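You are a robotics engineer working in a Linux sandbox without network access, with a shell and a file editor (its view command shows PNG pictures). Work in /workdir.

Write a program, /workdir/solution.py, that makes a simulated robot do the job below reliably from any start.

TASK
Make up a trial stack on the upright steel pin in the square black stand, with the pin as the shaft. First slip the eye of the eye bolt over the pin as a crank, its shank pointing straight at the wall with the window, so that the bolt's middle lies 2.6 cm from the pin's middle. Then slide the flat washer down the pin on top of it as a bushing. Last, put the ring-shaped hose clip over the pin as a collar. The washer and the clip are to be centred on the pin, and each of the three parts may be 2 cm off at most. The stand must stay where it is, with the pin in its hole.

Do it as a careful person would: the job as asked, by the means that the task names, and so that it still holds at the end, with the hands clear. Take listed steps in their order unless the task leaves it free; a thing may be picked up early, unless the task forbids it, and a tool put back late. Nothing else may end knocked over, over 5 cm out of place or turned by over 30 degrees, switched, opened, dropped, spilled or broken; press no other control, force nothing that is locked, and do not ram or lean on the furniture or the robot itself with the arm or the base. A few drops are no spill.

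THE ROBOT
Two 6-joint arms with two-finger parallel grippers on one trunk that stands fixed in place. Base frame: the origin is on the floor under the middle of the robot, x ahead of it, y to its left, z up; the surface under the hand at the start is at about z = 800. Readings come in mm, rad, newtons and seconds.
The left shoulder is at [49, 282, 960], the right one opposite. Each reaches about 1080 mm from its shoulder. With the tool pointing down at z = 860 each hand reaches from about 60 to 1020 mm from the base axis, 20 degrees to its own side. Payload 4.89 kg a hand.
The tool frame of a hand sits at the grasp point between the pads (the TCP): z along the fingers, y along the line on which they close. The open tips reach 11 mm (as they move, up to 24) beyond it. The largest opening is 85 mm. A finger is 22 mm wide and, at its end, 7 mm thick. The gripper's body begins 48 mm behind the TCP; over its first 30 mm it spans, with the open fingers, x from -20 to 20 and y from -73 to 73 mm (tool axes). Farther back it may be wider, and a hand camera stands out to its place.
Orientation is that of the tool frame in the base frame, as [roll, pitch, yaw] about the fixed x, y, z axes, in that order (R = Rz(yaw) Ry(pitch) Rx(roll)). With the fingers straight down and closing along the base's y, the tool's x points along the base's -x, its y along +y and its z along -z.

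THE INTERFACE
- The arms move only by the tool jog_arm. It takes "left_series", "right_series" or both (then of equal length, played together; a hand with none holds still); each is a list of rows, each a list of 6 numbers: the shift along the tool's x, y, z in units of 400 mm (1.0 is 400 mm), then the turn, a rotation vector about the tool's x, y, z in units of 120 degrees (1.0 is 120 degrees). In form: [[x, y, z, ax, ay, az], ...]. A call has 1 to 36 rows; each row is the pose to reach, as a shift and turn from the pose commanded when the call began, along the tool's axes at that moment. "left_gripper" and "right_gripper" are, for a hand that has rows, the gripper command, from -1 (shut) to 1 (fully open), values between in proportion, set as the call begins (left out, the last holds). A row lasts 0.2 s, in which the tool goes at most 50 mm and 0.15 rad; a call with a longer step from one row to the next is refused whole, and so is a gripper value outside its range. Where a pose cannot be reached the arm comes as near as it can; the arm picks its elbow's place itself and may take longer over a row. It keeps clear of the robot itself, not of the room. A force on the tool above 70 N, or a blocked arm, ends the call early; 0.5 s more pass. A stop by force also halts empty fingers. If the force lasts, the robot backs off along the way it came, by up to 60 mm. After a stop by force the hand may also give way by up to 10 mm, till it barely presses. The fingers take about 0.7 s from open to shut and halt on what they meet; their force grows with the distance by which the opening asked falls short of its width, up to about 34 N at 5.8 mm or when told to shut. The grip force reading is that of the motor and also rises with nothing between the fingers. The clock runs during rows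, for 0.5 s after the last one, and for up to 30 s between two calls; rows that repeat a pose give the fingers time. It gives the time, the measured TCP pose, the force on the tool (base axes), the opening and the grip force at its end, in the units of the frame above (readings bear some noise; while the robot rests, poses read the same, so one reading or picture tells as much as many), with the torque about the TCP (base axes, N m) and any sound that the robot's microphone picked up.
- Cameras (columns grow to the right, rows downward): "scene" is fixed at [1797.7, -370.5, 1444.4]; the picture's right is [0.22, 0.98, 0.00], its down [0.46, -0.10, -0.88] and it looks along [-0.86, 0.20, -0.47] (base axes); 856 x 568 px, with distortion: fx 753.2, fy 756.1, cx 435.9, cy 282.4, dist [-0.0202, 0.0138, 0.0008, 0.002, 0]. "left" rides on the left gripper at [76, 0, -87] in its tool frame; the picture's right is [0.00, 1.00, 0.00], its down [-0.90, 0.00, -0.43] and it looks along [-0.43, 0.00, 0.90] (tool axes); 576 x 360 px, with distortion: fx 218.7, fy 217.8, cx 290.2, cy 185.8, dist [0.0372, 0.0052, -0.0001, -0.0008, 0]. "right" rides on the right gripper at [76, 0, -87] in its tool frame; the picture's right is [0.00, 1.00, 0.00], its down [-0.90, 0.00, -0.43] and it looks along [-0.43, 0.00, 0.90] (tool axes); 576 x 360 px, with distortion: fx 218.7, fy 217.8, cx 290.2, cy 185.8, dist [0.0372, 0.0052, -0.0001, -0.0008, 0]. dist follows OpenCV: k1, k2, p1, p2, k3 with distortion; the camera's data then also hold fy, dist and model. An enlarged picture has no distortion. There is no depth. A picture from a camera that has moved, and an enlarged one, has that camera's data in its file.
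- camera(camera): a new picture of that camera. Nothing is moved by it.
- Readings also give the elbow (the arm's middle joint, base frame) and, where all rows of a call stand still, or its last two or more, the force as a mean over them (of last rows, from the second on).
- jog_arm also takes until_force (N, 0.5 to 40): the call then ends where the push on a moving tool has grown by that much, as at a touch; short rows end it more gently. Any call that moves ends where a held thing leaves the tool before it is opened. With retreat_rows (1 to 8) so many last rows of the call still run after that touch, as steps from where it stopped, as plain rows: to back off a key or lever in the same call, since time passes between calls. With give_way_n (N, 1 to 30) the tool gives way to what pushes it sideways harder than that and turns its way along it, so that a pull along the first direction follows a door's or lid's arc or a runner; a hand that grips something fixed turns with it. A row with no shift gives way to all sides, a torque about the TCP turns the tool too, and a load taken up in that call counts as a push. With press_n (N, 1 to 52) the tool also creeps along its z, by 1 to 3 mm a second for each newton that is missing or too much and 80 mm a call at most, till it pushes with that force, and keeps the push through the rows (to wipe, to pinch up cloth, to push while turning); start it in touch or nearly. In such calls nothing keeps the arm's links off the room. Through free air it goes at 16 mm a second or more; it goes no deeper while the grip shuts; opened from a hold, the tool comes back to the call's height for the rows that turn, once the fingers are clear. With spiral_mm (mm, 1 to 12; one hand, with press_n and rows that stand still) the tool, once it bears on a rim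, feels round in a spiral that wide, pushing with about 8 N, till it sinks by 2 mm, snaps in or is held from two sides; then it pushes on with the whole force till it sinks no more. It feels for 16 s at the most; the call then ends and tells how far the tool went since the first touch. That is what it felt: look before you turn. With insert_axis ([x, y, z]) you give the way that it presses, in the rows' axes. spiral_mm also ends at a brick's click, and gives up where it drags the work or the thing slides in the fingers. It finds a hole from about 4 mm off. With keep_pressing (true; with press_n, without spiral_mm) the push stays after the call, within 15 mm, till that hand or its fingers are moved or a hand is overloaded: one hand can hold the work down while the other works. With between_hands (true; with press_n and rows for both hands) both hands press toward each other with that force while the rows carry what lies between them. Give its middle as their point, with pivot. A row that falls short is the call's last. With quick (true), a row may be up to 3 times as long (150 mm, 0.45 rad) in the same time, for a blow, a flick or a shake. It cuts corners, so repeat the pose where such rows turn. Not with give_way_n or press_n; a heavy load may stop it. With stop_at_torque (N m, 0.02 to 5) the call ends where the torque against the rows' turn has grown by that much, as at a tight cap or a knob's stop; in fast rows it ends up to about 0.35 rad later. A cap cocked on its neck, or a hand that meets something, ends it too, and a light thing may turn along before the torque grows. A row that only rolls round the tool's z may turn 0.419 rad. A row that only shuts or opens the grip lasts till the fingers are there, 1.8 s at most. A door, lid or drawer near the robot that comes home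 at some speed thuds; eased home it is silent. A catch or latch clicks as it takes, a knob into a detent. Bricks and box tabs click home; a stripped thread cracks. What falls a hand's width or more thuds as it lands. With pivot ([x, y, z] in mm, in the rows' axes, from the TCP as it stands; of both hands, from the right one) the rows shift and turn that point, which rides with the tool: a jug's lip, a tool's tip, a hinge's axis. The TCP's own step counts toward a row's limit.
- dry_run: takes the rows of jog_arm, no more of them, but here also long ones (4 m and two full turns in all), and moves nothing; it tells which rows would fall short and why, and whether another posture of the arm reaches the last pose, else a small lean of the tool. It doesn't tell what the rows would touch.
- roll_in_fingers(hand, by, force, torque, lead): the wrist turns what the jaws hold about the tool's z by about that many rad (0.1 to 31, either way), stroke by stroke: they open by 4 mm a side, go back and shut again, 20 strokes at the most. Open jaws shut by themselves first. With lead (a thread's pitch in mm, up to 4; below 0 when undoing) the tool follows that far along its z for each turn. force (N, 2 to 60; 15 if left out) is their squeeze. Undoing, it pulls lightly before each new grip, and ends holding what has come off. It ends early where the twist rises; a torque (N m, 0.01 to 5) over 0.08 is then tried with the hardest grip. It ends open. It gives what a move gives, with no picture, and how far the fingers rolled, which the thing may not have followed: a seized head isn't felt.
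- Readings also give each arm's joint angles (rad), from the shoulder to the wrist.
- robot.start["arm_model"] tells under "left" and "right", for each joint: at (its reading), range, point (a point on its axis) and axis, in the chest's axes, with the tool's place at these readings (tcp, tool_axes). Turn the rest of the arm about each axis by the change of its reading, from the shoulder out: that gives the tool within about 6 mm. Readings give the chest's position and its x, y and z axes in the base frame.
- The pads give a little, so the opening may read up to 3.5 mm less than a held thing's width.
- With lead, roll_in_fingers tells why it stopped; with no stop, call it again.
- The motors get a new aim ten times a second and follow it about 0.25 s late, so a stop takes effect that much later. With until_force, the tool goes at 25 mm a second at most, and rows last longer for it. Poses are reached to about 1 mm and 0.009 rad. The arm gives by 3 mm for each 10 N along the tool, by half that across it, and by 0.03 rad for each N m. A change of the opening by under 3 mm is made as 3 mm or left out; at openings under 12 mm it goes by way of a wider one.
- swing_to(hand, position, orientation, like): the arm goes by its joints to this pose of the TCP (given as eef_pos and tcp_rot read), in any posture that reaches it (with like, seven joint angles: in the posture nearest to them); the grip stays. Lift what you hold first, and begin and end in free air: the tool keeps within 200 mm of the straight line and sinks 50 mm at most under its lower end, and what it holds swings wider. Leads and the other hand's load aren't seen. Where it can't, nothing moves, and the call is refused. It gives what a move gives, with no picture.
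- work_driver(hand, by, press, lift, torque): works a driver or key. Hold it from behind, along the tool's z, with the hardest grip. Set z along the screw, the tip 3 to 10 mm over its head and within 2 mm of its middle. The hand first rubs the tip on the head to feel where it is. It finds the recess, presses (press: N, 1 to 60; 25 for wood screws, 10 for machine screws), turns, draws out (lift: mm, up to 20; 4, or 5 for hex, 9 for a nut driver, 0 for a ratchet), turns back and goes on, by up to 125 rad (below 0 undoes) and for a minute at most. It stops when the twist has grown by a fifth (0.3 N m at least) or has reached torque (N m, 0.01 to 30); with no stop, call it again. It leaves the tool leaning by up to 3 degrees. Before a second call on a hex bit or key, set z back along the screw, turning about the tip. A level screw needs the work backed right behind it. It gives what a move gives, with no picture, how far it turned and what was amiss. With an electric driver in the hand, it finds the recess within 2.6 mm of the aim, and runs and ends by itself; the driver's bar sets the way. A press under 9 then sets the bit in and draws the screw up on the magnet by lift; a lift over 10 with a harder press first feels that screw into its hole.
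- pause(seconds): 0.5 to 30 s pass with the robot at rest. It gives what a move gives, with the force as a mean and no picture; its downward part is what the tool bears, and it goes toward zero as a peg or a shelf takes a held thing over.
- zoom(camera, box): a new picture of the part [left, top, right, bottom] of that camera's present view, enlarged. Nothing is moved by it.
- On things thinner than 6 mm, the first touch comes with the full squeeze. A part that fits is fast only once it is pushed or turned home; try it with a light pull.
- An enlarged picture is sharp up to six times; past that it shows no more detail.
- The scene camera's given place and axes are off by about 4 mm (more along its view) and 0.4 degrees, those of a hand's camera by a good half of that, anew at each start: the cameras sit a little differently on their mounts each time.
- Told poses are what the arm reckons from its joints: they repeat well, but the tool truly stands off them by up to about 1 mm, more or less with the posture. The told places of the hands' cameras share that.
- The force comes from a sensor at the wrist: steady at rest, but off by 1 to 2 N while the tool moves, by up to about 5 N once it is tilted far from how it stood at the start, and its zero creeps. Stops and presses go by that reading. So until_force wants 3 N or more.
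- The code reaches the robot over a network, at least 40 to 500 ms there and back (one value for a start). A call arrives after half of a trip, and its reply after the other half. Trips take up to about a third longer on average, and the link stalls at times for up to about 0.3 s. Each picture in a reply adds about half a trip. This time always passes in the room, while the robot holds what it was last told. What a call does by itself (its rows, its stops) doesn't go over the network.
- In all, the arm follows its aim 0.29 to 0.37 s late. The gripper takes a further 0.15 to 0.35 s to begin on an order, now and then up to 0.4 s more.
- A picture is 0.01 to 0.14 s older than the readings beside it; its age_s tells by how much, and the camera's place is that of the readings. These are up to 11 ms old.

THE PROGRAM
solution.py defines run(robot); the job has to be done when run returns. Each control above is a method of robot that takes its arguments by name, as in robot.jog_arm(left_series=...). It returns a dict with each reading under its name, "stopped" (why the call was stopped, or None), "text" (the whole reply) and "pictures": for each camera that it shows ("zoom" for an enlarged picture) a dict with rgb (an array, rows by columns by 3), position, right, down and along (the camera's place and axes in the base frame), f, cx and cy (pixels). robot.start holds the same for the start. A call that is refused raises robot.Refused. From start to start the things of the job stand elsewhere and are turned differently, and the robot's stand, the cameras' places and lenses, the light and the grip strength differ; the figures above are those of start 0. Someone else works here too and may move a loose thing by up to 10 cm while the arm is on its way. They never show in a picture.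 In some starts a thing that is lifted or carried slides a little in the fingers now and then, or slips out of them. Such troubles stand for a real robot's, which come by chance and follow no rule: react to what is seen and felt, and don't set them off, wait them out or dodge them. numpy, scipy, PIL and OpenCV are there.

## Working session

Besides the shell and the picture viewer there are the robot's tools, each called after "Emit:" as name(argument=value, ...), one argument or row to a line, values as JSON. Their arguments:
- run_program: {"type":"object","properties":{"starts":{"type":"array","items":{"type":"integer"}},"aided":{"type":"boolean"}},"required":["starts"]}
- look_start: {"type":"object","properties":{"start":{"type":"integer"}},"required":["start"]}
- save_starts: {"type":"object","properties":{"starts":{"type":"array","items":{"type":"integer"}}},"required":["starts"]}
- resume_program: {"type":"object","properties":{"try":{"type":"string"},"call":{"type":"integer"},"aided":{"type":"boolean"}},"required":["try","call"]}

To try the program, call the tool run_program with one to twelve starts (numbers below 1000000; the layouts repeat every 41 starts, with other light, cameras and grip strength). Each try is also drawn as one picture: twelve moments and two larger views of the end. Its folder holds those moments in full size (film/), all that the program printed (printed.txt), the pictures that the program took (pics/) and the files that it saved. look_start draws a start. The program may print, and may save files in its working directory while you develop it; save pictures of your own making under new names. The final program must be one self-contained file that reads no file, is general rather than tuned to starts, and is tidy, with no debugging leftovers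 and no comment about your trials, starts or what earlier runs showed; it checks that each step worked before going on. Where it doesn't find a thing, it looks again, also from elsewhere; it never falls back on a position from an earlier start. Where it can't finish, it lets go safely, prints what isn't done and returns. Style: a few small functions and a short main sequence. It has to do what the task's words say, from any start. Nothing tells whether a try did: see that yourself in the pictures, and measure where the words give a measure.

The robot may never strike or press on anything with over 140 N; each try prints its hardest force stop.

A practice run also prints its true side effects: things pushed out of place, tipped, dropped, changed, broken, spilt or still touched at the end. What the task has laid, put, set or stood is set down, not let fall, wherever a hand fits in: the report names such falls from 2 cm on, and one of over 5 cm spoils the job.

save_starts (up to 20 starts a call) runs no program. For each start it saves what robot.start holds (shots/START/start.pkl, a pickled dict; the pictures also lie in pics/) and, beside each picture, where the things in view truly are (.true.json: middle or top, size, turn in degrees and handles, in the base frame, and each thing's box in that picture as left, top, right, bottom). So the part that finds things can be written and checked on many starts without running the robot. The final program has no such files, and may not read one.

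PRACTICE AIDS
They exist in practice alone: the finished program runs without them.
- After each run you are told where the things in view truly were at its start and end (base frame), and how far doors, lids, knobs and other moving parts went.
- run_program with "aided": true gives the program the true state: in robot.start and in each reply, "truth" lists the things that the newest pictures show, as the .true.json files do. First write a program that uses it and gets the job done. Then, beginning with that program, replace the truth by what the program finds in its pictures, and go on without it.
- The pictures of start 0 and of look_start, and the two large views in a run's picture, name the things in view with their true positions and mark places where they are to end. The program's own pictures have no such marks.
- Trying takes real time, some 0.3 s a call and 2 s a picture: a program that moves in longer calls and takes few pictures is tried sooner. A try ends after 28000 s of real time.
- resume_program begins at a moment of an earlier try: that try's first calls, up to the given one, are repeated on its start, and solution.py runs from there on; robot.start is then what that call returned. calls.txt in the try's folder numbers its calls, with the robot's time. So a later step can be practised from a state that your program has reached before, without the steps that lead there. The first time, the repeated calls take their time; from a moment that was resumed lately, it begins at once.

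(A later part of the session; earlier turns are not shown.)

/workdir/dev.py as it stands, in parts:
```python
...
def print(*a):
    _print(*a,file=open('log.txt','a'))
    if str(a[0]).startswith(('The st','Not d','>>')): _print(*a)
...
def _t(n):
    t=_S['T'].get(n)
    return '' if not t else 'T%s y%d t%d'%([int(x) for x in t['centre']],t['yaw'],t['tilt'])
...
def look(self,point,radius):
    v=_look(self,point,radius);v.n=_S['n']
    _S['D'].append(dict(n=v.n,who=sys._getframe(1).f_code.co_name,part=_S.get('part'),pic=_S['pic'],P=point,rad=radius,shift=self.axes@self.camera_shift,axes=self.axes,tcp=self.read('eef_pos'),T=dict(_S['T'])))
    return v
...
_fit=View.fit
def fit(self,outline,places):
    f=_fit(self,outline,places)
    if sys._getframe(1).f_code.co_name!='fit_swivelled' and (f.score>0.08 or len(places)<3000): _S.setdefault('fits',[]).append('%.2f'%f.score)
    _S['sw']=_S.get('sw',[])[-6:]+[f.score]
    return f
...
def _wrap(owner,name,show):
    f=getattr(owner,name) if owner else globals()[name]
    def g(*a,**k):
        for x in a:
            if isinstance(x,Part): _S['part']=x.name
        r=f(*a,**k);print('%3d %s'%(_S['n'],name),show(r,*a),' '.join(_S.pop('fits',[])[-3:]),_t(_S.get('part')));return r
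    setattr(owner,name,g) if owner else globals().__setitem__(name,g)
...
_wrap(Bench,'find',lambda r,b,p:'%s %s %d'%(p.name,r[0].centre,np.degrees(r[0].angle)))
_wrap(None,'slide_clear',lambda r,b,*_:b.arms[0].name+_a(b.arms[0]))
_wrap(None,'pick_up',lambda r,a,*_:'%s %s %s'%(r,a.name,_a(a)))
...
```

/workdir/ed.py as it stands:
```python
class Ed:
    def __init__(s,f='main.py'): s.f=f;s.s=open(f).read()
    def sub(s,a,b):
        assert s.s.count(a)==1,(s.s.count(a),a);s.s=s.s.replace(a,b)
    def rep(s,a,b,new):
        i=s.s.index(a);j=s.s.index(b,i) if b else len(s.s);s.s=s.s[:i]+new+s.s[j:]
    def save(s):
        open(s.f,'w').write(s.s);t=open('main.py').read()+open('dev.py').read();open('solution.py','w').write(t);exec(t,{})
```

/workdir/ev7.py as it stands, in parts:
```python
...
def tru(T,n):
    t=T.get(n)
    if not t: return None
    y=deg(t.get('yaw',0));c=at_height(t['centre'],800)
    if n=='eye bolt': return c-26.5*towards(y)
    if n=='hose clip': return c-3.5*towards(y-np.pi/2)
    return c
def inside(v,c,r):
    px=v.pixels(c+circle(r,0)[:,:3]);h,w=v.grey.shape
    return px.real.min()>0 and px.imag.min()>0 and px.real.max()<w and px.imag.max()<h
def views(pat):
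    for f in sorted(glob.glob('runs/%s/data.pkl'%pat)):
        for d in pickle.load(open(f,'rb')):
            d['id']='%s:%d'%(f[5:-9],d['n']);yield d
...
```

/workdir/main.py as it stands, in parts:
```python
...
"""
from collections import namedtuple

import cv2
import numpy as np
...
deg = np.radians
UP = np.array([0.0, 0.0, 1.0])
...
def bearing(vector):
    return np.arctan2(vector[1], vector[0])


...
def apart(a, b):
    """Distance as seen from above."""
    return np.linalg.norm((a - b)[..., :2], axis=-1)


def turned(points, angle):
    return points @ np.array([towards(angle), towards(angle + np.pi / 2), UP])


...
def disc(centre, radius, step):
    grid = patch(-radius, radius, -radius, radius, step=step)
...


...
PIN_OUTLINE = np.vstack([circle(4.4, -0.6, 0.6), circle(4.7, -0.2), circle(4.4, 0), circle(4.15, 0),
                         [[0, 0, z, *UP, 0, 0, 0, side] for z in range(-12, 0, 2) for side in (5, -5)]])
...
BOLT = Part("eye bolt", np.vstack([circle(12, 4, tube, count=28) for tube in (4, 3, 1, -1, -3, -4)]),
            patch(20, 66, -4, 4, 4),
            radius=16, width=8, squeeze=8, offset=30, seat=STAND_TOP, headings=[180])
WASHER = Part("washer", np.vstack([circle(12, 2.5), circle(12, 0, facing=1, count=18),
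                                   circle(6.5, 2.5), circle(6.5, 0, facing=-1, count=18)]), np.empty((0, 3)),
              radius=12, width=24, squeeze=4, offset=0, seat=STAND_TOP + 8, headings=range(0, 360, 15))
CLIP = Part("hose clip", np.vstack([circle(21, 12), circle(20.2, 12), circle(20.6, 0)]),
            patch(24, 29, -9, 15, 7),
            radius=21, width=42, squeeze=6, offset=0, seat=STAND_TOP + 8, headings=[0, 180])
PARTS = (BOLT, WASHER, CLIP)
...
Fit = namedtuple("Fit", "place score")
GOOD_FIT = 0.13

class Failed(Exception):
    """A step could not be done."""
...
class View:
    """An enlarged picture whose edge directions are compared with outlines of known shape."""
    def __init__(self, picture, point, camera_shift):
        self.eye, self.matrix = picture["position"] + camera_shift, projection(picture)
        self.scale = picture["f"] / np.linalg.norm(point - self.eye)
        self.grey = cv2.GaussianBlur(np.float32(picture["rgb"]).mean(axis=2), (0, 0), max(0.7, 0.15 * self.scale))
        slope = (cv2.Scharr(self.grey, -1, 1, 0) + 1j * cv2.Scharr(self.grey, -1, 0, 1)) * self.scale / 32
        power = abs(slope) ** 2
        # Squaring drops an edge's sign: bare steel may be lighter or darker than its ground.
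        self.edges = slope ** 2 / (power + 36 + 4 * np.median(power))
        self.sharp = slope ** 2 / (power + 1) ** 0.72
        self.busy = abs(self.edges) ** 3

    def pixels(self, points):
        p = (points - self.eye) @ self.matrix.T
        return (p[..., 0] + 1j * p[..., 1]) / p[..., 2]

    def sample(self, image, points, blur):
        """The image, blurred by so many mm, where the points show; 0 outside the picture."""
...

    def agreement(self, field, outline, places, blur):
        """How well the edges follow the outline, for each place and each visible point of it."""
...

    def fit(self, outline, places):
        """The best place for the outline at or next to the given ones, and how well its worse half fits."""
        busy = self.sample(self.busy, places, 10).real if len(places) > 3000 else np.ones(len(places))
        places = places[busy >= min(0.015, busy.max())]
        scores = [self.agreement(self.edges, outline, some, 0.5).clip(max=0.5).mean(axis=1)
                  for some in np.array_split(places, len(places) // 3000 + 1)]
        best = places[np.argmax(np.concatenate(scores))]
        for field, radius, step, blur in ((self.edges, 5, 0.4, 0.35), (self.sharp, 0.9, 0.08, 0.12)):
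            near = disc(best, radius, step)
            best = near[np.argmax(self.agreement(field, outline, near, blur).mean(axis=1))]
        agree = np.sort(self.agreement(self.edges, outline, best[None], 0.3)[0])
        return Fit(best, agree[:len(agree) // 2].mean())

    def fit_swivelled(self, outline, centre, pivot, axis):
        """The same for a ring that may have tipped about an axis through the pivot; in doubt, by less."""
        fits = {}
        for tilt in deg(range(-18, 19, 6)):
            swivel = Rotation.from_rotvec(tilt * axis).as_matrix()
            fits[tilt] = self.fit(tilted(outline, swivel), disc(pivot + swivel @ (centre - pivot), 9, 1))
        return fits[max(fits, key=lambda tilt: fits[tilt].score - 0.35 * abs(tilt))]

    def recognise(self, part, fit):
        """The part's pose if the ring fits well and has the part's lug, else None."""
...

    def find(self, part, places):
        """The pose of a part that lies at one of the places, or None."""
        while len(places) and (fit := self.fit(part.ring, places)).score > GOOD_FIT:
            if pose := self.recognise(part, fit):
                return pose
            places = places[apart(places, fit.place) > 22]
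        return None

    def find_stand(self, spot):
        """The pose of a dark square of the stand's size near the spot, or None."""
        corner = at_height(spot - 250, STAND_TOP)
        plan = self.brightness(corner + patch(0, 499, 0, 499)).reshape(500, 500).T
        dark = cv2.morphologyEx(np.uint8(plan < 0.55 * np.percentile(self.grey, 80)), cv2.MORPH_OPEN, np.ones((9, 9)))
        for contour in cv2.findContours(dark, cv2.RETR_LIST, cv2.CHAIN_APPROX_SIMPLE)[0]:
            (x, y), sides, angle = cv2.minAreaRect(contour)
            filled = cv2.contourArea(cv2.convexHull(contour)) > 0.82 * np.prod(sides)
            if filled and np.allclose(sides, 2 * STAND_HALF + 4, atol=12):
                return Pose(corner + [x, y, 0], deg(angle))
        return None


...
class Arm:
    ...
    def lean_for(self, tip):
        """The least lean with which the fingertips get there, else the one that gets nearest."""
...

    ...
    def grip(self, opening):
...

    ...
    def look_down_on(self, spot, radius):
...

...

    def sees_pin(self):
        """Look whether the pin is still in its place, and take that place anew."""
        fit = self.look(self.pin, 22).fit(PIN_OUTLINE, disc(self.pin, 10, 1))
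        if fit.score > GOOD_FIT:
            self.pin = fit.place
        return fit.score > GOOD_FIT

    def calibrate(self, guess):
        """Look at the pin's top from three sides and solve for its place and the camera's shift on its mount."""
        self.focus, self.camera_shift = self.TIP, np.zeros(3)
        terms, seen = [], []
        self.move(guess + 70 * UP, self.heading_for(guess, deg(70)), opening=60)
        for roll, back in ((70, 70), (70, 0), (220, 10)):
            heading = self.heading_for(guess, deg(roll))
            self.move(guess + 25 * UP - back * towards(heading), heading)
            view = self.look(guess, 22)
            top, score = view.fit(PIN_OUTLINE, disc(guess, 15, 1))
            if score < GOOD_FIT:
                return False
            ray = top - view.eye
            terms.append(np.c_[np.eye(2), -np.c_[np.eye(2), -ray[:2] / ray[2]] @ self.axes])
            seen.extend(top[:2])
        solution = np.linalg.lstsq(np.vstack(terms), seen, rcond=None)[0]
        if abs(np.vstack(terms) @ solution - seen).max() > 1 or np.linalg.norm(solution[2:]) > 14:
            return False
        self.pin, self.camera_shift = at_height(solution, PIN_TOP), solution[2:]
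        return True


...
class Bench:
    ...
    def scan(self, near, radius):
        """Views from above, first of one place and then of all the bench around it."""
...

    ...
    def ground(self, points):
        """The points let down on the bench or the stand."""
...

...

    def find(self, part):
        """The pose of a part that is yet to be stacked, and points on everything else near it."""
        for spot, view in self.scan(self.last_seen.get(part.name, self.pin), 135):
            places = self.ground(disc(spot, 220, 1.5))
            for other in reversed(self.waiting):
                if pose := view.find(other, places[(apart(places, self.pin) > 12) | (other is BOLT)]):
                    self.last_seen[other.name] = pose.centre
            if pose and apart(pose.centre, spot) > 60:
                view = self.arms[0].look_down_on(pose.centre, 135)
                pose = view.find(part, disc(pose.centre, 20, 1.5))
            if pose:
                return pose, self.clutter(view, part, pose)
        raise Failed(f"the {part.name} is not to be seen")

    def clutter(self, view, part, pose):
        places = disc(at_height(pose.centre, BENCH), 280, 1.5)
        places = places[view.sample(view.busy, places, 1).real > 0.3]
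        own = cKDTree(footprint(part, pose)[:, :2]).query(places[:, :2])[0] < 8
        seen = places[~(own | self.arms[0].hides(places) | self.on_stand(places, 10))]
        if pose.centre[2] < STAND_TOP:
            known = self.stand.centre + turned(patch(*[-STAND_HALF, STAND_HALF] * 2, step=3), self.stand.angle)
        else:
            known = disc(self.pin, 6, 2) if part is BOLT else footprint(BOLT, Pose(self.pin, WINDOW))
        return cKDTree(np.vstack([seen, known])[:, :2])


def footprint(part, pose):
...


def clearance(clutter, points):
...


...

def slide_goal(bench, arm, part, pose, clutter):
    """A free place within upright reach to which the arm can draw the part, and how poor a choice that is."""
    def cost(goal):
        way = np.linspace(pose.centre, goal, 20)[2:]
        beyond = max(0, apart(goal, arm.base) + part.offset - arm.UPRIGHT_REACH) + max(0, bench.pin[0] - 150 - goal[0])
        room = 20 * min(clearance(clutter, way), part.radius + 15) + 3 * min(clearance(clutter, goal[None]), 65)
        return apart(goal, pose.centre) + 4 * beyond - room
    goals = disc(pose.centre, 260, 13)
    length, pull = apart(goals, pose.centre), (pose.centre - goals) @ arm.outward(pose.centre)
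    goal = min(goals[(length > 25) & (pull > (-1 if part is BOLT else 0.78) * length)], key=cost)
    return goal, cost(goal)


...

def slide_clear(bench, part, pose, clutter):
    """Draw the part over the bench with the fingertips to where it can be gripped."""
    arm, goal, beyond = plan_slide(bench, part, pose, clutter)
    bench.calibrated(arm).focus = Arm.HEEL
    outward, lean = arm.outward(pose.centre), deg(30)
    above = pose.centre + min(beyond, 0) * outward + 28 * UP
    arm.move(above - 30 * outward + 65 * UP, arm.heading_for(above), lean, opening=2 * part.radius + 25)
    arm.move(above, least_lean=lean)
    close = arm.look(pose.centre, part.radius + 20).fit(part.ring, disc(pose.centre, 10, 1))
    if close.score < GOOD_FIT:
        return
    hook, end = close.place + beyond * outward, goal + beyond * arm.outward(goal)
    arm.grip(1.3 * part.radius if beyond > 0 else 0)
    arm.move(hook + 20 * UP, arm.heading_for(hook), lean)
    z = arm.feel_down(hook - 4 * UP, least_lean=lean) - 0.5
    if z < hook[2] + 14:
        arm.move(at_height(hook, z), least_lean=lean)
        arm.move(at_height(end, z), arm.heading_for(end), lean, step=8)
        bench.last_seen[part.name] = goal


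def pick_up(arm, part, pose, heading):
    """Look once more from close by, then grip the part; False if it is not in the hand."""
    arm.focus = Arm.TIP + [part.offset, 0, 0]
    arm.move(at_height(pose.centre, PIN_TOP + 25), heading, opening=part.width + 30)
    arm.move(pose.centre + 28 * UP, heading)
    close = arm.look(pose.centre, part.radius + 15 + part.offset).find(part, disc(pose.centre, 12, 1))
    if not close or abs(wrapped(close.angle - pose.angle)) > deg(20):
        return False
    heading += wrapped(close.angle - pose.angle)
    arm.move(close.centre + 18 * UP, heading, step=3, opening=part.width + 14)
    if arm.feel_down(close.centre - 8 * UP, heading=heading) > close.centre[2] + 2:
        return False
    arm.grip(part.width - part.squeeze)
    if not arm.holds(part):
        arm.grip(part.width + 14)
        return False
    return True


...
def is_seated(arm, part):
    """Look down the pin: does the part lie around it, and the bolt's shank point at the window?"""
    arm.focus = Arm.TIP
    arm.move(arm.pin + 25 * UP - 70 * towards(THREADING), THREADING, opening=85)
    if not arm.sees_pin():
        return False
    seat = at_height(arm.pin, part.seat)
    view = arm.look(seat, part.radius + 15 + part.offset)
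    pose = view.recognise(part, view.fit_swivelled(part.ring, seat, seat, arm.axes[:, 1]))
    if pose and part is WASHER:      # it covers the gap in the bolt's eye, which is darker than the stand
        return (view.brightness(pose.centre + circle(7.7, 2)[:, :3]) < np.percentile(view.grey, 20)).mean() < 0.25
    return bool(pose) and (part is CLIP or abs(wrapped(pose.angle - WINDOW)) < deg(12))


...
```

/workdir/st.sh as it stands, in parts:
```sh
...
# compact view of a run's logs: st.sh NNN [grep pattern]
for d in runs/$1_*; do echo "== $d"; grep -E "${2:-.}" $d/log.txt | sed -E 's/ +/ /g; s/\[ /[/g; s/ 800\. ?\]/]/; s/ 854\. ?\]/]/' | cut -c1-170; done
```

```bash
cd /workdir && python3 - <<'E'
from ed import Ed
e=Ed()
e.rep("        slope = (cv2.Scharr","        self.busy =",'''        edges = self.squared_slope(self.grey)
        self.edges = edges / (abs(edges) + 36 + 4 * np.median(abs(edges)))
        crisp = self.squared_slope(self.grey - cv2.GaussianBlur(self.grey, (0, 0), 0.8 * self.scale))
        self.crisp = crisp / (abs(crisp) + 36 + 4 * np.median(abs(crisp))) ** 0.9      # soft shadows left out
''')
e.sub('''    def pixels(self, points):''','''    def squared_slope(self, image):
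        """Squaring drops an edge's sign: bare steel may be lighter or darker than its ground."""
        return ((cv2.Scharr(image, -1, 1, 0) + 1j * cv2.Scharr(image, -1, 0, 1)) * self.scale / 32) ** 2

    def pixels(self, points):''')
e.sub("for field, radius, step, blur in ((self.edges, 5, 0.4, 0.35), (self.sharp, 0.9, 0.08, 0.12)):","for radius, step, blur in ((9, 0.45, 0.35), (0.6, 0.06, 0.2)):")
e.sub("self.agreement(field, outline, near, blur)","self.agreement(self.crisp, outline, near, blur)")
e.save()
E
cat > ev12.py <<'E'
from ev7 import *
from multiprocessing import Pool
cv2.setNumThreads(1)
PN={p.name:p for p in PARTS}
def sc(v,o,c):
    w=lambda a:np.sort(a)[:len(a)//2].mean()
    return [w(v.agreement(f,o,disc(c,r,r/2) if r else c[None],b).max(0)) for f,r,b in ((v.edges,0,.3),(v.edges,.5,.2),(v.edges,1,.2),(v.edges,1,.4),(v.crisp,1,.3))]
def job(run):
  R=[]
  for d in views(run):
    if d['who']=='look_down_on' and d['n']<14: continue
    v=View(d['pic'],d['P'],d['shift'])
    if d['rad']==22:
        f=v.fit(PIN_OUTLINE,disc(d['P'],12,1));R.append(('pin T',d['id'],sc(v,PIN_OUTLINE,f.place)));continue
    if d['who'] in('aim','is_seated'):
        f=v.fit(CLIP.ring,disc(d['P'],9,1));R.append(('clip %s %s'%(d['who'],'TF'[d['part']!='hose clip']),d['id'],sc(v,CLIP.ring,f.place)));continue
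    high=d['who']=='look_down_on'
    for part in PARTS if high else [PN[d['part']]]:
        T=d['T'].get(part.name);t=tru(d['T'],part.name)
        if T['centre'][2]<808 and inside(v,t,part.radius) and (high or apart(t,d['P'])<12):
            f=v.fit(part.ring,disc(t,10,1.5));R.append(('%s %s T'%(part.name,'high' if high else 'close'),d['id'],sc(v,part.ring,f.place)))
        if high and d['n']%2: continue
        pl=disc(d['P'],170 if high else 12,1.5)
        for n in PN: pl=pl[apart(pl,tru(d['T'],n))>32]
        if len(pl):
            f=v.fit(part.ring,pl);R.append(('%s F'%part.name,d['id'],sc(v,part.ring,f.place)))
  return R
if __name__=='__main__':
  R=sum(Pool(2).map(job,[f.split('/')[1] for f in glob.glob('runs/012*')]),[])
  for k in sorted({r[0] for r in R}):
    a=np.sort([r[2] for r in R if r[0]==k],axis=0);print(k.ljust(18),len(a),*((a[0],a[1],a[len(a)//2]) if k[-1]=='T' else (a[-1],a[-2],a[len(a)//2])))
  o=[]
  for d in views('010*'):
    if d['who']=='run' and d['rad']==24:
        f=View(d['pic'],d['P'],d['shift']).fit(BOLT.ring,disc(d['P'],8,1));o.append('%.1f,%.1f'%tuple(((f.place-d['tcp'])@d['axes'])[:2]))
  print(*o)
E
time OMP_NUM_THREADS=1 python3 ev12.py
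```

```text
clip aim F         16 [-0.01  0.04  0.07  0.03  0.05] [-0.01  0.03  0.05  0.03  0.04] [-0.03  0.01  0.02  0.01  0.01]
clip aim T         7 [-0.01  0.09  0.17  0.12  0.29] [-0.01  0.11  0.2   0.17  0.41] [0.12 0.32 0.5  0.39 0.9 ]
clip is_seated F   16 [-0.    0.09  0.16  0.1   0.06] [-0.    0.08  0.13  0.08  0.06] [-0.03  0.03  0.05  0.02  0.04]
clip is_seated T   8 [-0.06  0.02  0.04  0.01  0.06] [0.13 0.46 0.65 0.6  1.2 ] [0.31 0.7  0.88 0.83 2.09]
eye bolt F         51 [0.   0.13 0.21 0.19 0.16] [-0.    0.1   0.2   0.17  0.13] [-0.06 -0.02  0.   -0.    0.  ]
eye bolt close T   13 [0.25 0.48 0.62 0.5  0.79] [0.26 0.51 0.69 0.58 0.94] [0.34 0.61 0.74 0.62 1.17]
eye bolt high T    22 [0.06 0.27 0.44 0.4  0.28] [0.15 0.37 0.54 0.49 0.28] [0.3  0.56 0.68 0.6  0.64]
hose clip F        51 [-0.    0.02  0.07  0.06  0.09] [-0.    0.01  0.05  0.04  0.01] [-0.04 -0.01  0.01  0.    0.  ]
hose clip close T  47 [0.08 0.37 0.58 0.45 0.8 ] [0.14 0.5  0.61 0.48 0.9 ] [0.47 0.74 0.81 0.66 1.28]
hose clip high T   72 [0.03 0.17 0.25 0.22 0.06] [0.04 0.17 0.28 0.24 0.09] [0.26 0.45 0.56 0.52 0.28]
pin T              95 [0.2  0.53 0.67 0.5  1.32] [0.27 0.54 0.67 0.51 1.34] [0.42 0.71 0.77 0.6  1.6 ]
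washer F           52 [0.11 0.24 0.36 0.32 0.44] [0.09 0.23 0.35 0.31 0.43] [-0.01  0.    0.02  0.01  0.01]
washer close T     8 [0.41 0.64 0.72 0.58 1.  ] [0.45 0.67 0.73 0.61 1.11] [0.5  0.71 0.76 0.65 1.27]
washer high T      22 [0.08 0.19 0.31 0.29 0.07] [0.13 0.27 0.36 0.32 0.08] [0.27 0.51 0.62 0.54 0.36]
28.2,-0.5 28.1,-0.3 28.1,-0.6 28.7,-0.7 28.5,-0.5 28.4,-0.5 28.0,-0.4 28.1,-0.5 28.0,-0.4 27.9,-0.4 28.2,-0.5 28.0,-0.4 29.2,-1.8 29.2,-1.7 29.1,-1.6 28.5,-1.7 28.5,-1.5 28.4,-1.5 29.3,-1.5 29.6,-1.7 29.6,-1.7 29.4,-1.6 29.3,-1.6 29.3,-1.6 28.4,0.3 28.4,0.3 29.3,-0.3 28.5,0.5 29.4,-0.2 28.6,0.4 28.2,0.1 28.4,0.1 28.3,-0.0 29.1,-0.1 29.9,-0.8 29.8,-0.9
real	0m44.788s
user	1m10.317s
sys	0m2.976s
```

```bash
cd /workdir && python3 - <<'E'
from ed import Ed
e=Ed()
e.sub("from collections import namedtuple\n","from collections import namedtuple\nfrom itertools import islice\n")
e.sub("GOOD_FIT = 0.13","FAINT_FIT, GOOD_FIT = 0.06, 0.3")
e.rep("    def fit(self, outline","    def fit_swivelled",'''    def fits(self, outline, places):
        """Distinct places for the outline near the given ones, best first, scored by how its worse half fits."""
        if len(places) > 3000:
            busy = self.sample(self.busy, places, 10).real
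            places = places[busy >= min(0.01, busy.max())]
        scores = [self.agreement(self.edges, outline, some, 0.5).clip(max=0.5).mean(axis=1)
                  for some in np.array_split(places, len(places) // 3000 + 1)]
        places = places[np.argsort(-np.concatenate(scores))]
        while len(places):
            best, places = places[0], places[apart(places, places[0]) > 25]
            for radius, step, blur in ((9, 0.45, 0.35), (0.6, 0.06, 0.2)):
                near = disc(best, radius, step)
                best = near[np.argmax(self.agreement(self.crisp, outline, near, blur).mean(axis=1))]
            agree = np.sort(self.agreement(self.edges, outline, disc(best, 0.5, 0.25), 0.2).max(axis=0))
            yield Fit(best, agree[:len(agree) // 2].mean())

    def fit(self, outline, place, radius):
        return next(self.fits(outline, disc(place, radius, 1)))

''')
e.sub("disc(pivot + swivel @ (centre - pivot), 9, 1))","pivot + swivel @ (centre - pivot), 5)")
e.rep("    def find(self, part, places)","    def find_stand","")
e.sub("self.look(self.pin, 22).fit(PIN_OUTLINE, disc(self.pin, 10, 1))","self.look(self.pin, 22).fit(PIN_OUTLINE, self.pin, 8)")
e.sub("view.fit(PIN_OUTLINE, disc(guess, 15, 1))","view.fit(PIN_OUTLINE, guess, 15)")
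e.sub('''    def sees_pin(self):''','''    def inspect(self, part, place):
        """The part's pose from a picture of just that place, or None if it is not there."""
        view = self.look(place + 5 * UP, part.radius + 22 + part.offset)
        return view.recognise(part, view.fit(part.ring, place, 8))

    def sees_pin(self):''')
e.rep("    def find(self, part):","    def clutter",'''    def find(self, part):
        """The pose of a part that is yet to be stacked, and points on everything else near it."""
        for spot, view in self.scan(self.last_seen.get(part.name, self.pin), 135):
            arm, places = self.arms[0], self.ground(disc(spot, 220, 1.5))
            off_pin = places[apart(places, self.pin) > 24]
            for other in self.waiting[1:]:
                if (fit := next(view.fits(other.ring, off_pin))).score > GOOD_FIT:
                    self.last_seen[other.name] = fit.place
            for fit in islice(view.fits(part.ring, places if part is BOLT else off_pin), 5):
                if pose := fit.score > FAINT_FIT and arm.inspect(part, fit.place):
                    if apart(pose.centre, spot) > 60:
                        view = arm.look_down_on(pose.centre, 135)
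                        pose = arm.inspect(part, pose.centre) or pose
                    self.last_seen[part.name] = pose.centre
                    return pose, self.clutter(view, part, pose)
        raise Failed(f"the {part.name} is not to be seen")

''')
e.sub("query(places[:, :2])[0] < 8","query(places[:, :2])[0] < 4 + part.radius / 2")
e.rep("def slide_goal","def slide_clear",'''def slide_goal(bench, arm, part, pose, clutter, beyond):
    """A free place within upright reach to which the arm can draw the part, and how poor a choice that is."""
    def cost(goal):
        way = np.linspace(pose.centre, goal, 20)[2:]
        way = np.vstack([way, way + beyond * outward])
        too_far = max(0, apart(goal, arm.base) + part.offset - arm.UPRIGHT_REACH) + max(0, bench.pin[0] - 150 - goal[0])
        room = 20 * min(clearance(clutter, way), part.radius + 18) + 3 * min(clearance(clutter, goal[None]), 65)
        return apart(goal, pose.centre) + 4 * too_far - room
    goals, outward = disc(pose.centre, 260, 13), arm.outward(pose.centre)
    length, pull = apart(goals, pose.centre), (pose.centre - goals) @ outward
    goal = min(goals[(length > 25) & ((beyond < 0) | (pull > 0.85 * length))], key=cost)
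    return goal, cost(goal)


def plan_slide(bench, part, pose, clutter):
    """The arm, the goal, and how far beyond the ring's middle the fingers pull: astride behind it, else inside it."""
    plans = []
    for arm in bench.arms:
        outward, spare = arm.outward(pose.centre), arm.FULL_REACH - apart(pose.centre, arm.base)
        x, y, _ = turned(footprint(part, pose) - pose.centre, -bearing(outward)).T
        behind = x[abs(y) > 0.75 * part.radius].max() + part.ring[:, 2].max() + 1
        beyond = behind if part is not BOLT and behind < spare else min(-1.5, spare)
        hook = pose.centre + beyond * outward
        wrist_hits_pin = arm.lean_for(hook + 8 * UP) > deg(41) and apart(hook - 290 * outward, bench.pin) < 65
        if beyond > -part.radius and not wrist_hits_pin:
            goal, cost = slide_goal(bench, arm, part, pose, clutter, beyond)
            plans.append((cost + 200 * (beyond < 0) + 200 * (spare < 0), arm, goal, beyond))
    if not plans:
        raise Failed(f"the {part.name} is out of reach")
    return min(plans, key=lambda plan: plan[0])[1:]


''')
e.sub("fit(part.ring, disc(pose.centre, 10, 1))","fit(part.ring, pose.centre, 8)")
e.sub("arm.grip(1.3 * part.radius","arm.grip(1.75 * part.radius")
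e.sub('''        bench.last_seen[part.name] = goal
''','''        if beyond > 0:
            arm.grip(part.width + 6)
        bench.last_seen[part.name] = goal
''')
e.sub("close = arm.look(pose.centre, part.radius + 15 + part.offset).find(part, disc(pose.centre, 12, 1))","close = arm.inspect(part, pose.centre)")
e.sub("view = arm.look(seat, part.radius + 15 + part.offset)","view = arm.look(seat, part.radius + 18 + part.offset)")
d=Ed('dev.py')
d.sub("def fit(self,outline,places):\n    f=_fit(self,outline,places)","def fit(self,*a):\n    f=_fit(self,*a)")
d.sub(" and (f.score>0.08 or len(places)<3000)","")
d.sub("_wrap(None,'slide_clear'","_wrap(None,'plan_slide',lambda r,*_:'%s %s %d'%(r[0].name,r[1][:2],r[2]))\n_wrap(None,'slide_clear'")
d.sub("[-3:])","[-6:])")
open('dev.py','w').write(d.s);e.save()
E
```

```text
(no output)
```

Emit:
run_program(
  starts=[0,2,4,7,8,9,12,14,17],
  aided=true,
)

```text
start 0: the program ran to its end; ended at 237 s after 139 calls; force stops 0; side effects: none; picture: runs/013_start0/film.png
truly, at the start (base frame, mm): eye bolt middle [1055.0, -153.0, 804.0], turned -90.0 degrees; white bench top [945.0, -250.0, 800.0], turned -90.0 degrees; washer middle [702.0, -206.0, 801.0], turned 73.0 degrees; hose clip middle [1007.0, 34.0, 806.0], turned -89.0 degrees; dowel pin middle [863.0, -24.0, 829.0], turned -135.0 degrees
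truly, at the end (base frame, mm): eye bolt middle [863.0, -49.0, 822.0], turned -90.0 degrees; white bench top [945.0, -250.0, 800.0], turned -90.0 degrees; washer middle [863.0, -24.0, 827.0], turned 74.0 degrees; hose clip middle [862.0, -18.0, 828.0], turned -171.0 degrees
The stack is made up.

start 2: the program ran to its end; ended at 282 s after 169 calls; force stops 0; side effects: none; picture: runs/013_start2/film.png
truly, at the start (base frame, mm): eye bolt middle [840.0, -173.0, 804.0], turned -90.0 degrees; white bench top [845.0, -200.0, 800.0], turned -90.0 degrees; washer middle [681.0, -116.0, 801.0], turned 69.0 degrees; hose clip middle [1003.0, 90.0, 806.0], turned -92.0 degrees; dowel pin middle [763.0, 26.0, 829.0], turned -135.0 degrees; pin stand middle [763.0, -11.0, 809.0], turned -135.0 degrees; usb stick middle [995.0, -305.0, 804.0], turned -87.0 degrees; bench scale tare button middle [989.0, -555.0, 819.0], slid to -0.0 (shut 0.0, open 2.0)
truly, at the end (base frame, mm): eye bolt middle [763.0, -1.0, 822.0], turned -90.0 degrees; white bench top [845.0, -200.0, 800.0], turned -90.0 degrees; washer middle [763.0, 25.0, 827.0], turned 76.0 degrees; hose clip middle [764.0, 20.0, 829.0], turned 5.0 degrees
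truly, parts that move: bench scale tare button slides from 0 (shut) to 2 (open) mm: -0 at the start, -0 to -0 on the way, -0 at the end; pendant reverse key slides from 0 (shut) to 2 (open) mm: -0 at the start, -0 to -0 on the way, -0 at the end; pendant power key slides from 0 (shut) to 2 (open) mm: -0 at the start, -0 to -0 on the way, -0 at the end; pendant stop key slides from 0 (shut) to 2 (open) mm: -0 at the start, -0 to -0 on the way, -0 at the end; pendant run key slides from 0 (shut) to 2 (open) mm: -0 at the start, -0 to -0 on the way, -0 at the end
The stack is made up.

start 4: the program ran to its end; ended at 197 s after 127 calls; force stops 0; side effects: none; picture: runs/013_start4/film.png
truly, at the start (base frame, mm): eye bolt middle [852.0, -202.0, 804.0], turned -90.0 degrees; white bench top [895.0, -200.0, 800.0], turned -90.0 degrees; washer middle [688.0, -79.0, 801.0], turned -172.0 degrees; hose clip middle [1026.0, 35.0, 806.0], turned -152.0 degrees; dowel pin middle [813.0, 26.0, 829.0], turned -135.0 degrees; pin stand middle [813.0, -11.0, 809.0], turned -135.0 degrees
truly, at the end (base frame, mm): eye bolt middle [812.0, 1.0, 822.0], turned -90.0 degrees; white bench top [895.0, -200.0, 800.0], turned -90.0 degrees; washer middle [813.0, 27.0, 827.0], turned -171.0 degrees; hose clip middle [815.0, 32.0, 828.0], turned 169.0 degrees
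truly, parts that move: bench scale tare button slides from 0 (shut) to 2 (open) mm: -0 at the start, -0 to -0 on the way, -0 at the end
The stack is made up.

start 7: the program ran to its end; ended at 234 s after 141 calls; force stops 0; side effects: none; picture: runs/013_start7/film.png
truly, at the start (base frame, mm): eye bolt middle [1015.0, -116.0, 804.0], turned -90.0 degrees; white bench top [945.0, -150.0, 800.0], turned -90.0 degrees; washer middle [696.0, 58.0, 801.0], turned -83.0 degrees; hose clip middle [985.0, 117.0, 806.0], turned 168.0 degrees; dowel pin middle [863.0, 76.0, 829.0], turned -135.0 degrees; pin stand middle [863.0, 39.0, 809.0], turned -135.0 degrees
truly, at the end (base frame, mm): eye bolt middle [863.0, 49.0, 822.0], turned -90.0 degrees; white bench top [945.0, -150.0, 800.0], turned -90.0 degrees; washer middle [863.0, 76.0, 827.0], turned -83.0 degrees; hose clip middle [862.0, 81.0, 828.0], turned -178.0 degrees
The stack is made up.

start 8: the program ran to its end; ended at 215 s after 143 calls; force stops 0; side effects: none; picture: runs/013_start8/film.png
truly, at the start (base frame, mm): eye bolt middle [956.0, -91.0, 804.0], turned -90.0 degrees; white bench top [895.0, -250.0, 800.0], turned -90.0 degrees; washer middle [690.0, -136.0, 801.0], turned 91.0 degrees; hose clip middle [1011.0, 53.0, 806.0], turned -166.0 degrees; pin stand middle [813.0, -61.0, 809.0], turned -135.0 degrees
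truly, at the end (base frame, mm): eye bolt middle [813.0, -51.0, 822.0], turned -90.0 degrees; white bench top [895.0, -250.0, 800.0], turned -90.0 degrees; washer middle [813.0, -24.0, 827.0], turned 92.0 degrees; hose clip middle [815.0, -20.0, 828.0], turned 177.0 degrees
truly, parts that move: bench scale tare button slides from 0 (shut) to 2 (open) mm: -0 at the start, -0 to -0 on the way, -0 at the end
The stack is made up.

start 9: the program ran to its end; ended at 437 s after 212 calls; force stops 0; side effects: none; picture: runs/013_start9/film.png
truly, at the start (base frame, mm): eye bolt middle [1036.0, -83.0, 804.0], turned -90.0 degrees; white bench top [895.0, -250.0, 800.0], turned -90.0 degrees; washer middle [783.0, -227.0, 801.0], turned 43.0 degrees; hose clip middle [1023.0, 93.0, 806.0], turned -80.0 degrees; dowel pin middle [813.0, -24.0, 829.0], turned -135.0 degrees; pin stand middle [813.0, -61.0, 809.0], turned -135.0 degrees
truly, at the end (base frame, mm): eye bolt middle [812.0, -51.0, 822.0], turned -90.0 degrees; white bench top [895.0, -250.0, 800.0], turned -90.0 degrees; washer middle [813.0, -24.0, 827.0], turned 58.0 degrees; hose clip middle [813.0, -26.0, 829.0], turned -8.0 degrees
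The stack is made up.

start 12: the program ran to its end; ended at 221 s after 139 calls; force stops 0; side effects: none; picture: runs/013_start12/film.png
truly, at the start (base frame, mm): eye bolt middle [1035.0, -34.0, 804.0], turned -90.0 degrees; white bench top [945.0, -200.0, 800.0], turned -90.0 degrees; washer middle [825.0, -261.0, 801.0], turned -37.0 degrees; hose clip middle [955.0, 91.0, 806.0], turned -97.0 degrees; pin stand middle [863.0, -11.0, 809.0], turned -135.0 degrees; dowel pin middle [863.0, 26.0, 829.0], turned -135.0 degrees
truly, at the end (base frame, mm): eye bolt middle [863.0, -1.0, 822.0], turned -90.0 degrees; white bench top [945.0, -200.0, 800.0], turned -90.0 degrees; washer middle [863.0, 26.0, 827.0], turned -20.0 degrees; hose clip middle [862.0, 32.0, 828.0], turned -179.0 degrees
truly, parts that move: bench scale tare button slides from 0 (shut) to 2 (open) mm: -0 at the start, -0 to -0 on the way, -0 at the end
The stack is made up.

start 14: the program ran to its end; ended at 426 s after 231 calls; force stops 0; side effects: none; picture: runs/013_start14/film.png
truly, at the start (base frame, mm): eye bolt middle [1043.0, 8.0, 804.0], turned -90.0 degrees; white bench top [895.0, -150.0, 800.0], turned -90.0 degrees; washer middle [864.0, -180.0, 801.0], turned -89.0 degrees; hose clip middle [954.0, 153.0, 806.0], turned 94.0 degrees; dowel pin middle [813.0, 76.0, 829.0], turned -135.0 degrees
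truly, at the end (base frame, mm): eye bolt middle [814.0, 50.0, 822.0], turned -90.0 degrees; white bench top [895.0, -150.0, 800.0], turned -90.0 degrees; washer middle [814.0, 76.0, 827.0], turned -76.0 degrees; hose clip middle [817.0, 71.0, 829.0], turned 18.0 degrees
truly, parts that move: bench scale tare button slides from 0 (shut) to 2 (open) mm: -0 at the start, -0 to -0 on the way, -0 at the end
The stack is made up.

start 17: the program ran to its end; ended at 305 s after 180 calls; force stops 0; side effects: none; picture: runs/013_start17/film.png
truly, at the start (base frame, mm): eye bolt middle [976.0, -30.0, 804.0], turned -90.0 degrees; white bench top [945.0, -200.0, 800.0], turned -90.0 degrees; washer middle [728.0, -158.0, 801.0], turned -99.0 degrees; hose clip middle [1035.0, 99.0, 806.0], turned 162.0 degrees
truly, at the end (base frame, mm): eye bolt middle [864.0, 0.0, 822.0], turned -90.0 degrees; white bench top [945.0, -200.0, 800.0], turned -90.0 degrees; washer middle [863.0, 26.0, 827.0], turned -83.0 degrees; hose clip middle [865.0, 31.0, 828.0], turned 177.0 degrees
truly, parts that move: bench scale tare button slides from 0 (shut) to 2 (open) mm: -0 at the start, -0 to -0 on the way, -0 at the end
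The stack is made up.
```

```bash
cd /workdir && cp main.py main_v2.py && for s in 9 14 17; do echo == $s; grep -v -E "calibrate|is_seated True|thread True" runs/013_start$s/log.txt | sed -E 's/ +/ /g; s/\[ /[/g; s/ 800\. ?\]/]/; s/ 854\. ?\]/]/' | cut -c1-150; done; for s in 0 2 4 7 8 12; do echo == $s; grep -E "False|!|slide" runs/013_start$s/log.txt | sed -E 's/ +/ /g; s/\[ /[/g'| cut -c1-150; done
```

```text
== 9
 34 find eye bolt [1035.3 -58.5] 268 0.33 0.32 0.68 0.70 T[1036, -83, 804] y-90 t0
 34 plan_slide right [892.3 -149.5] -1 T[1036, -83, 804] y-90 t0
 43 slide_clear right[891.1 -150.4 800.7] w0.0 g24.0 0.73 T[892, -175, 804] y-92 t0
 47 find eye bolt [893.7 -149.8] 266 0.78 T[892, -176, 804] y-92 t0
 53 pick_up True right [892.9 -149.2 800.8] w7.5 g34.4 0.64 T[891, -175, 804] y-93 t1
 58 aim True pin[814. -25.1] focus[30.6 1.3 24. ] w7.5 0.67 0.73@0 T[814, -101, 838] y-90 t1
 77 find washer [784.3 -227.8] 0 0.11 0.79 0.77 T[783, -227, 801] y43 t0
 83 pick_up True right [784.5 -227.4 800.2] w24.0 g18.8 0.74 T[784, -227, 801] y43 t0
 88 aim True pin[814. -25.] focus[-1.2 1.3 24. ] w24.0 0.69 0.73@0 T[782, -64, 835] y58 t0
102 find hose clip [1026.7 92.8] 185 0.75 T[1023, 93, 806] y-80 t0
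102 plan_slide left [922.7 144.8] 23 T[1023, 93, 806] y-80 t0
119 slide_clear left[942.8 134. 796.5] w48.5 g0.5 0.66 T[927, 139, 806] y-78 t0
123 find hose clip [929.8 141.2] 188 0.71 T[927, 139, 806] y-78 t0
129 pick_up True left [930.8 141.1 797.2] w42.0 g32.7 0.42 T[927, 140, 806] y-76 t0
 !STOP 131 stopped in row 7 (left hand): the held thing left the tool; the commanded pose is now the 
136 is_seated False 0.73 0.04@-18 T[942, 114, 806] y-92 t0
141 find hose clip [944.7 114.8] 175 0.72 T[942, 114, 806] y-92 t0
141 plan_slide left [918.7 140.8] 23 T[942, 114, 806] y-92 t0
150 slide_clear left[939.1 129.6 796.7] w48.0 g0.2 0.65 T[923, 135, 806] y-86 t0
154 find hose clip [926.4 136.9] 180 0.72 T[923, 135, 806] y-86 t0
161 pick_up True left [925.2 136.8 797.1] w42.0 g32.3 0.36 T[923, 136, 806] y-85 t0
 !STOP 163 stopped in row 1 (left hand): the held thing left the tool; the commanded pose is now the 
168 is_seated False 0.71 0.07@0 T[945, 136, 806] y-53 t0
173 find hose clip [946.2 140.6] 212 0.64 T[945, 136, 806] y-53 t0
173 plan_slide left [920.2 140.6] 23 T[945, 136, 806] y-53 t0
182 slide_clear left[941.1 129.2 796.6] w48.0 g0.0 0.63 T[927, 132, 806] y-47 t0
186 find hose clip [928.2 136.2] 219 0.72 T[927, 132, 806] y-47 t0
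193 pick_up True left [930.7 137.4 797.6] w42.0 g32.6 0.48 T[926, 132, 806] y-46 t0
199 aim True pin[813.5 -23.9] focus[-4.1 0.3 24.2] w42.0 0.75 0.34@-6 T[846, -68, 843] y-1 t3
The stack is made up.
cpu 24
== 14
 32 find eye bolt [1042.8 34.7] 268 0.12 0.17 0.65 0.66 T[1043, 8, 804] y-90 t0
 32 plan_slide left [873.8 125.7] -1 T[1043, 8, 804] y-90 t0
 48 slide_clear left[872.8 126.6 800.6] w0.0 g13.5 0.56 T[876, 99, 804] y-88 t0
 52 find eye bolt [875.7 123.8] 270 0.66 T[876, 99, 804] y-88 t0
 59 pick_up True left [874.7 126.6] w7.6 g23.0 0.65 T[876, 99, 804] y-88 t0
 !STOP 60 stopped in row 3 (left hand): the held thing left the tool; the commanded pose is now the 
 65 is_seated False 0.77 0.03@-12 T[887, 62, 804] y-100 t180
 70 find eye bolt [892.5 86.2] 259 0.63 T[887, 62, 804] y-100 t180
 70 plan_slide left [879.5 112.2] -1 T[887, 62, 804] y-100 t180
 78 slide_clear left[878.2 112.6 800.7] w0.0 g18.7 0.56 T[882, 85, 804] y-86 t180
 82 find eye bolt [881.6 109.4] 271 0.65 T[882, 85, 804] y-86 t180
 89 pick_up True left [881.2 111.1 800.4] w7.6 g23.2 0.57 T[883, 85, 804] y-87 t180
 93 aim True pin[813.5 75.1] focus[28.9 -0.3 24. ] w7.6 0.65 0.66@6 T[813, -1, 868] y-90 t180
118 find washer [864.8 -181.3] 0 0.07 0.10 0.67 0.65 T[864, -180, 801] y-89 t0
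125 pick_up True right [865.6 -180.5 799.7] w23.2 g8.8 0.55 T[865, -181, 801] y-90 t0
131 is_seated False 0.71 0.55@0 T[865, -181, 801] y-92 t0
135 find washer [865.3 -181.7] 0 0.70 T[865, -181, 801] y-92 t0
141 pick_up True right [865.6 -182.1 799.6] w23.2 g8.7 0.54 T[866, -182, 801] y-91 t0
 !STOP 143 stopped in row 7 (right hand): the held thing left the tool; the commanded pose is now the
148 is_seated False 0.67 0.55@18 T[851, -94, 801] y-83 t0
152 find washer [851.7 -94.2] 0 0.59 T[851, -94, 801] y-83 t0
158 pick_up True right [851.8 -94.8 799.6] w23.6 g8.8 0.62 T[852, -94, 801] y-84 t0
163 aim True pin[814. 74.9] focus[-0.4 0.4 24. ] w23.2 0.66 0.67@0 T[846, 37, 836] y-76 t0
177 find hose clip [950.1 152.] 3 0.77 T[954, 153, 806] y94 t0
177 plan_slide left [924.1 152. ] 37 T[954, 153, 806] y94 t0
186 slide_clear left[957.1 134.9 797.6] w48.4 g0.1 0.71 T[935, 151, 806] y96 t0
190 find hose clip [930.8 150.] 5 0.72 T[935, 151, 806] y96 t0
196 pick_up True left [929.1 150.3 798.2] w40.0 g11.0 0.58 T[936, 151, 806] y101 t1
 !STOP 197 stopped in row 2 (left hand): the held thing left the tool; the commanded pose is now the 
202 is_seated False 0.75 0.03@-6 T[923, 153, 806] y98 t0
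207 find hose clip [919.9 152.5] 6 0.72 T[923, 153, 806] y98 t0
213 pick_up True left [917. 151.5 798.4] w40.0 g11.3 0.55 T[923, 153, 806] y105 t0
218 aim True pin[813.3 75.3] focus[0. 0. 24.] w40.0 0.75 0.18@-6 T[847, 32, 842] y18 t0
The stack is made up.
cpu 29
== 17
 33 find eye bolt [976.6 -4.7] 268 0.73 0.74 T[976, -30, 804] y-90 t0
 33 plan_slide right [885.6 -134.7] -1 T[976, -30, 804] y-90 t0
 41 slide_clear right[883.7 -134.9 800.1] w0.0 g29.2 0.66 T[909, -147, 804] y-31 t0
 45 find eye bolt [886.7 -134.1] 328 0.71 T[909, -147, 804] y-31 t0
 51 pick_up True right [885.6 -134.3 800.2] w7.8 g39.8 0.62 T[909, -148, 804] y-30 t0
 59 is_seated False 0.73 0.00@-12 T[863, -55, 822] y-90 t0
 63 find eye bolt [864.6 -28.9 818. ] 269 0.81 T[863, -55, 822] y-90 t0
 69 pick_up True right [863.5 -28.5 818.2] w7.8 g39.2 0.82 T[863, -55, 822] y-91 t0
 73 aim True pin[863.8 24.7] focus[30.2 0.8 24. ] w7.8 0.64 0.73@-6 T[864, -51, 869] y-90 t4
108 find washer [728.8 -158.5] 0 0.11 0.09 0.11 0.05 0.72 0.76 T[728, -158, 801] y-99 t0
122 pick_up True left [728. -158.5 799. ] w23.7 g15.2 0.72 T[728, -158, 801] y-98 t0
127 aim True pin[863.1 25.3] focus[-0.4 0.2 24. ] w23.7 0.64 0.70@0 T[833, -14, 836] y-83 t0
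141 find hose clip [1034.3 94.8] 71 0.73 T[1035, 99, 806] y162 t0
141 plan_slide left [917.3 133.8] 23 T[1035, 99, 806] y162 t0
150 slide_clear left[938. 122.1 797. ] w48.1 g0.1 0.71 T[928, 134, 806] y164 t0
154 find hose clip [927.3 129.8] 74 0.73 T[928, 134, 806] y164 t0
161 pick_up True left [927.2 131.1 797.4] w42.2 g23.4 0.50 T[928, 134, 806] y164 t1
167 aim True pin[862.7 25.5] focus[0. 0. 24.] w42.2 0.74 0.22@0 T[895, -9, 843] y179 t7
The stack is made up.
cpu 20
== 0
 21 plan_slide right [900.5 -178.9] -1 T[1055, -153, 804] y-90 t0
 29 slide_clear right[898.9 -178.6 800.6] w0.0 g27.4 0.60 T[928, -181, 804] y-8 t0
 93 plan_slide left [906.6 100. ] 25 T[1007, 34, 806] y-89 t0
110 slide_clear left[928.3 87. 798.3] w48.4 g0.0 0.74 T[913, 94, 806] y-82 t0
== 2
 51 pick_up False right [684.3 -115.4 827.3] w54.5 g0.2 0.03 T[713, -158, 801] y66 t0
 91 plan_slide left [918.6 129.5] 23 T[1003, 90, 806] y-92 t0
109 slide_clear left[938.7 117.8 798.7] w48.4 g0.0 0.71 T[923, 123, 806] y-82 t0
 !STOP 120 stopped in row 2 (left hand): the held thing left the tool; the commanded pose is now the 
125 is_seated False 0.76 -0.00@-18 T[938, 127, 806] y-72 t0
130 plan_slide left [916.2 129.9] 23 T[938, 127, 806] y-72 t0
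139 slide_clear left[937. 118.7 798.5] w48.4 g0.0 0.77 T[921, 124, 806] y-65 t0
== 4
 81 plan_slide left [893.6 70. ] 25 T[1026, 35, 806] y-152 t0
 98 slide_clear left[914.9 56.3 798.4] w48.3 g0.1 0.70 T[903, 68, 806] y-163 t0
== 7
 27 plan_slide right [886.3 -129.4] -1 T[1015, -116, 804] y-90 t0
 36 slide_clear right[885.5 -130.1 801.5] w0.0 g26.8 0.61 T[914, -137, 804] y-18 t0
102 plan_slide left [918.4 139.2] 23 T[985, 117, 806] y168 t0
111 slide_clear left[939.8 127.9 797.5] w48.4 g0.1 0.79 T[930, 139, 806] y165 t0
== 8
 21 plan_slide right [891. -144.1] -1 T[956, -91, 804] y-90 t0
 29 slide_clear right[890.7 -145.5 800.5] w0.0 g12.6 0.68 T[909, -166, 804] y-54 t0
 96 plan_slide left [899.1 86.3] 25 T[1011, 53, 806] y-166 t0
113 slide_clear left[920.9 72.8 800.1] w48.3 g0.1 0.76 T[908, 85, 806] y-165 t0
== 12
 21 plan_slide right [892.2 -149.7] -1 T[1035, -34, 804] y-90 t0
 24 slide_clear right[1034.9 -7.3 827.9] w57.1 g0.1 0.03 T[973, -69, 804] y-117 t0
 31 plan_slide right [893.4 -149.1] -1 T[973, -69, 804] y-117 t0
 39 slide_clear right[891.9 -149.5 800.3] w0.0 g18.7 0.64 T[881, -171, 804] y-121 t0
 92 plan_slide left [908.2 102.2] 23 T[955, 91, 806] y-97 t0
109 slide_clear left[927.4 90.7 797.3] w48.5 g0.1 0.75 T[911, 96, 806] y-88 t0
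```

```bash
cd /workdir && cat > inj.py <<'E'

# ======== dev: forced loss of the part near the pin, to test the recovery
_carry=carry;_done=set();_rng=np.random.default_rng()
def carry(arm,part,way):
    if sys._getframe(1).f_code.co_name=='thread' and part.name not in _done:
        _done.add(part.name)
        u=_rng.choice([-1,0,1,_rng.uniform(.2,.95),_rng.uniform(.2,.95),_rng.uniform(.93,1)]) if part is WASHER else _rng.choice([-1,0,_rng.uniform(.1,1),_rng.uniform(.1,1)])
        if u>=0: _carry(arm,part,[way[0],(way[0][0]*(1-u)+way[1][0]*u,way[0][1])])
        arm.grip(part.width+9);arm.grip(part.width-part.squeeze);arm.look(arm.pin,80)
        print('>> drop',part.name,'%.2f'%u,arm.pin[:2],_t(part.name))
        return False
    return _carry(arm,part,way)
E
cat main.py dev.py inj.py > solution.py
```

```text
(no output)
```

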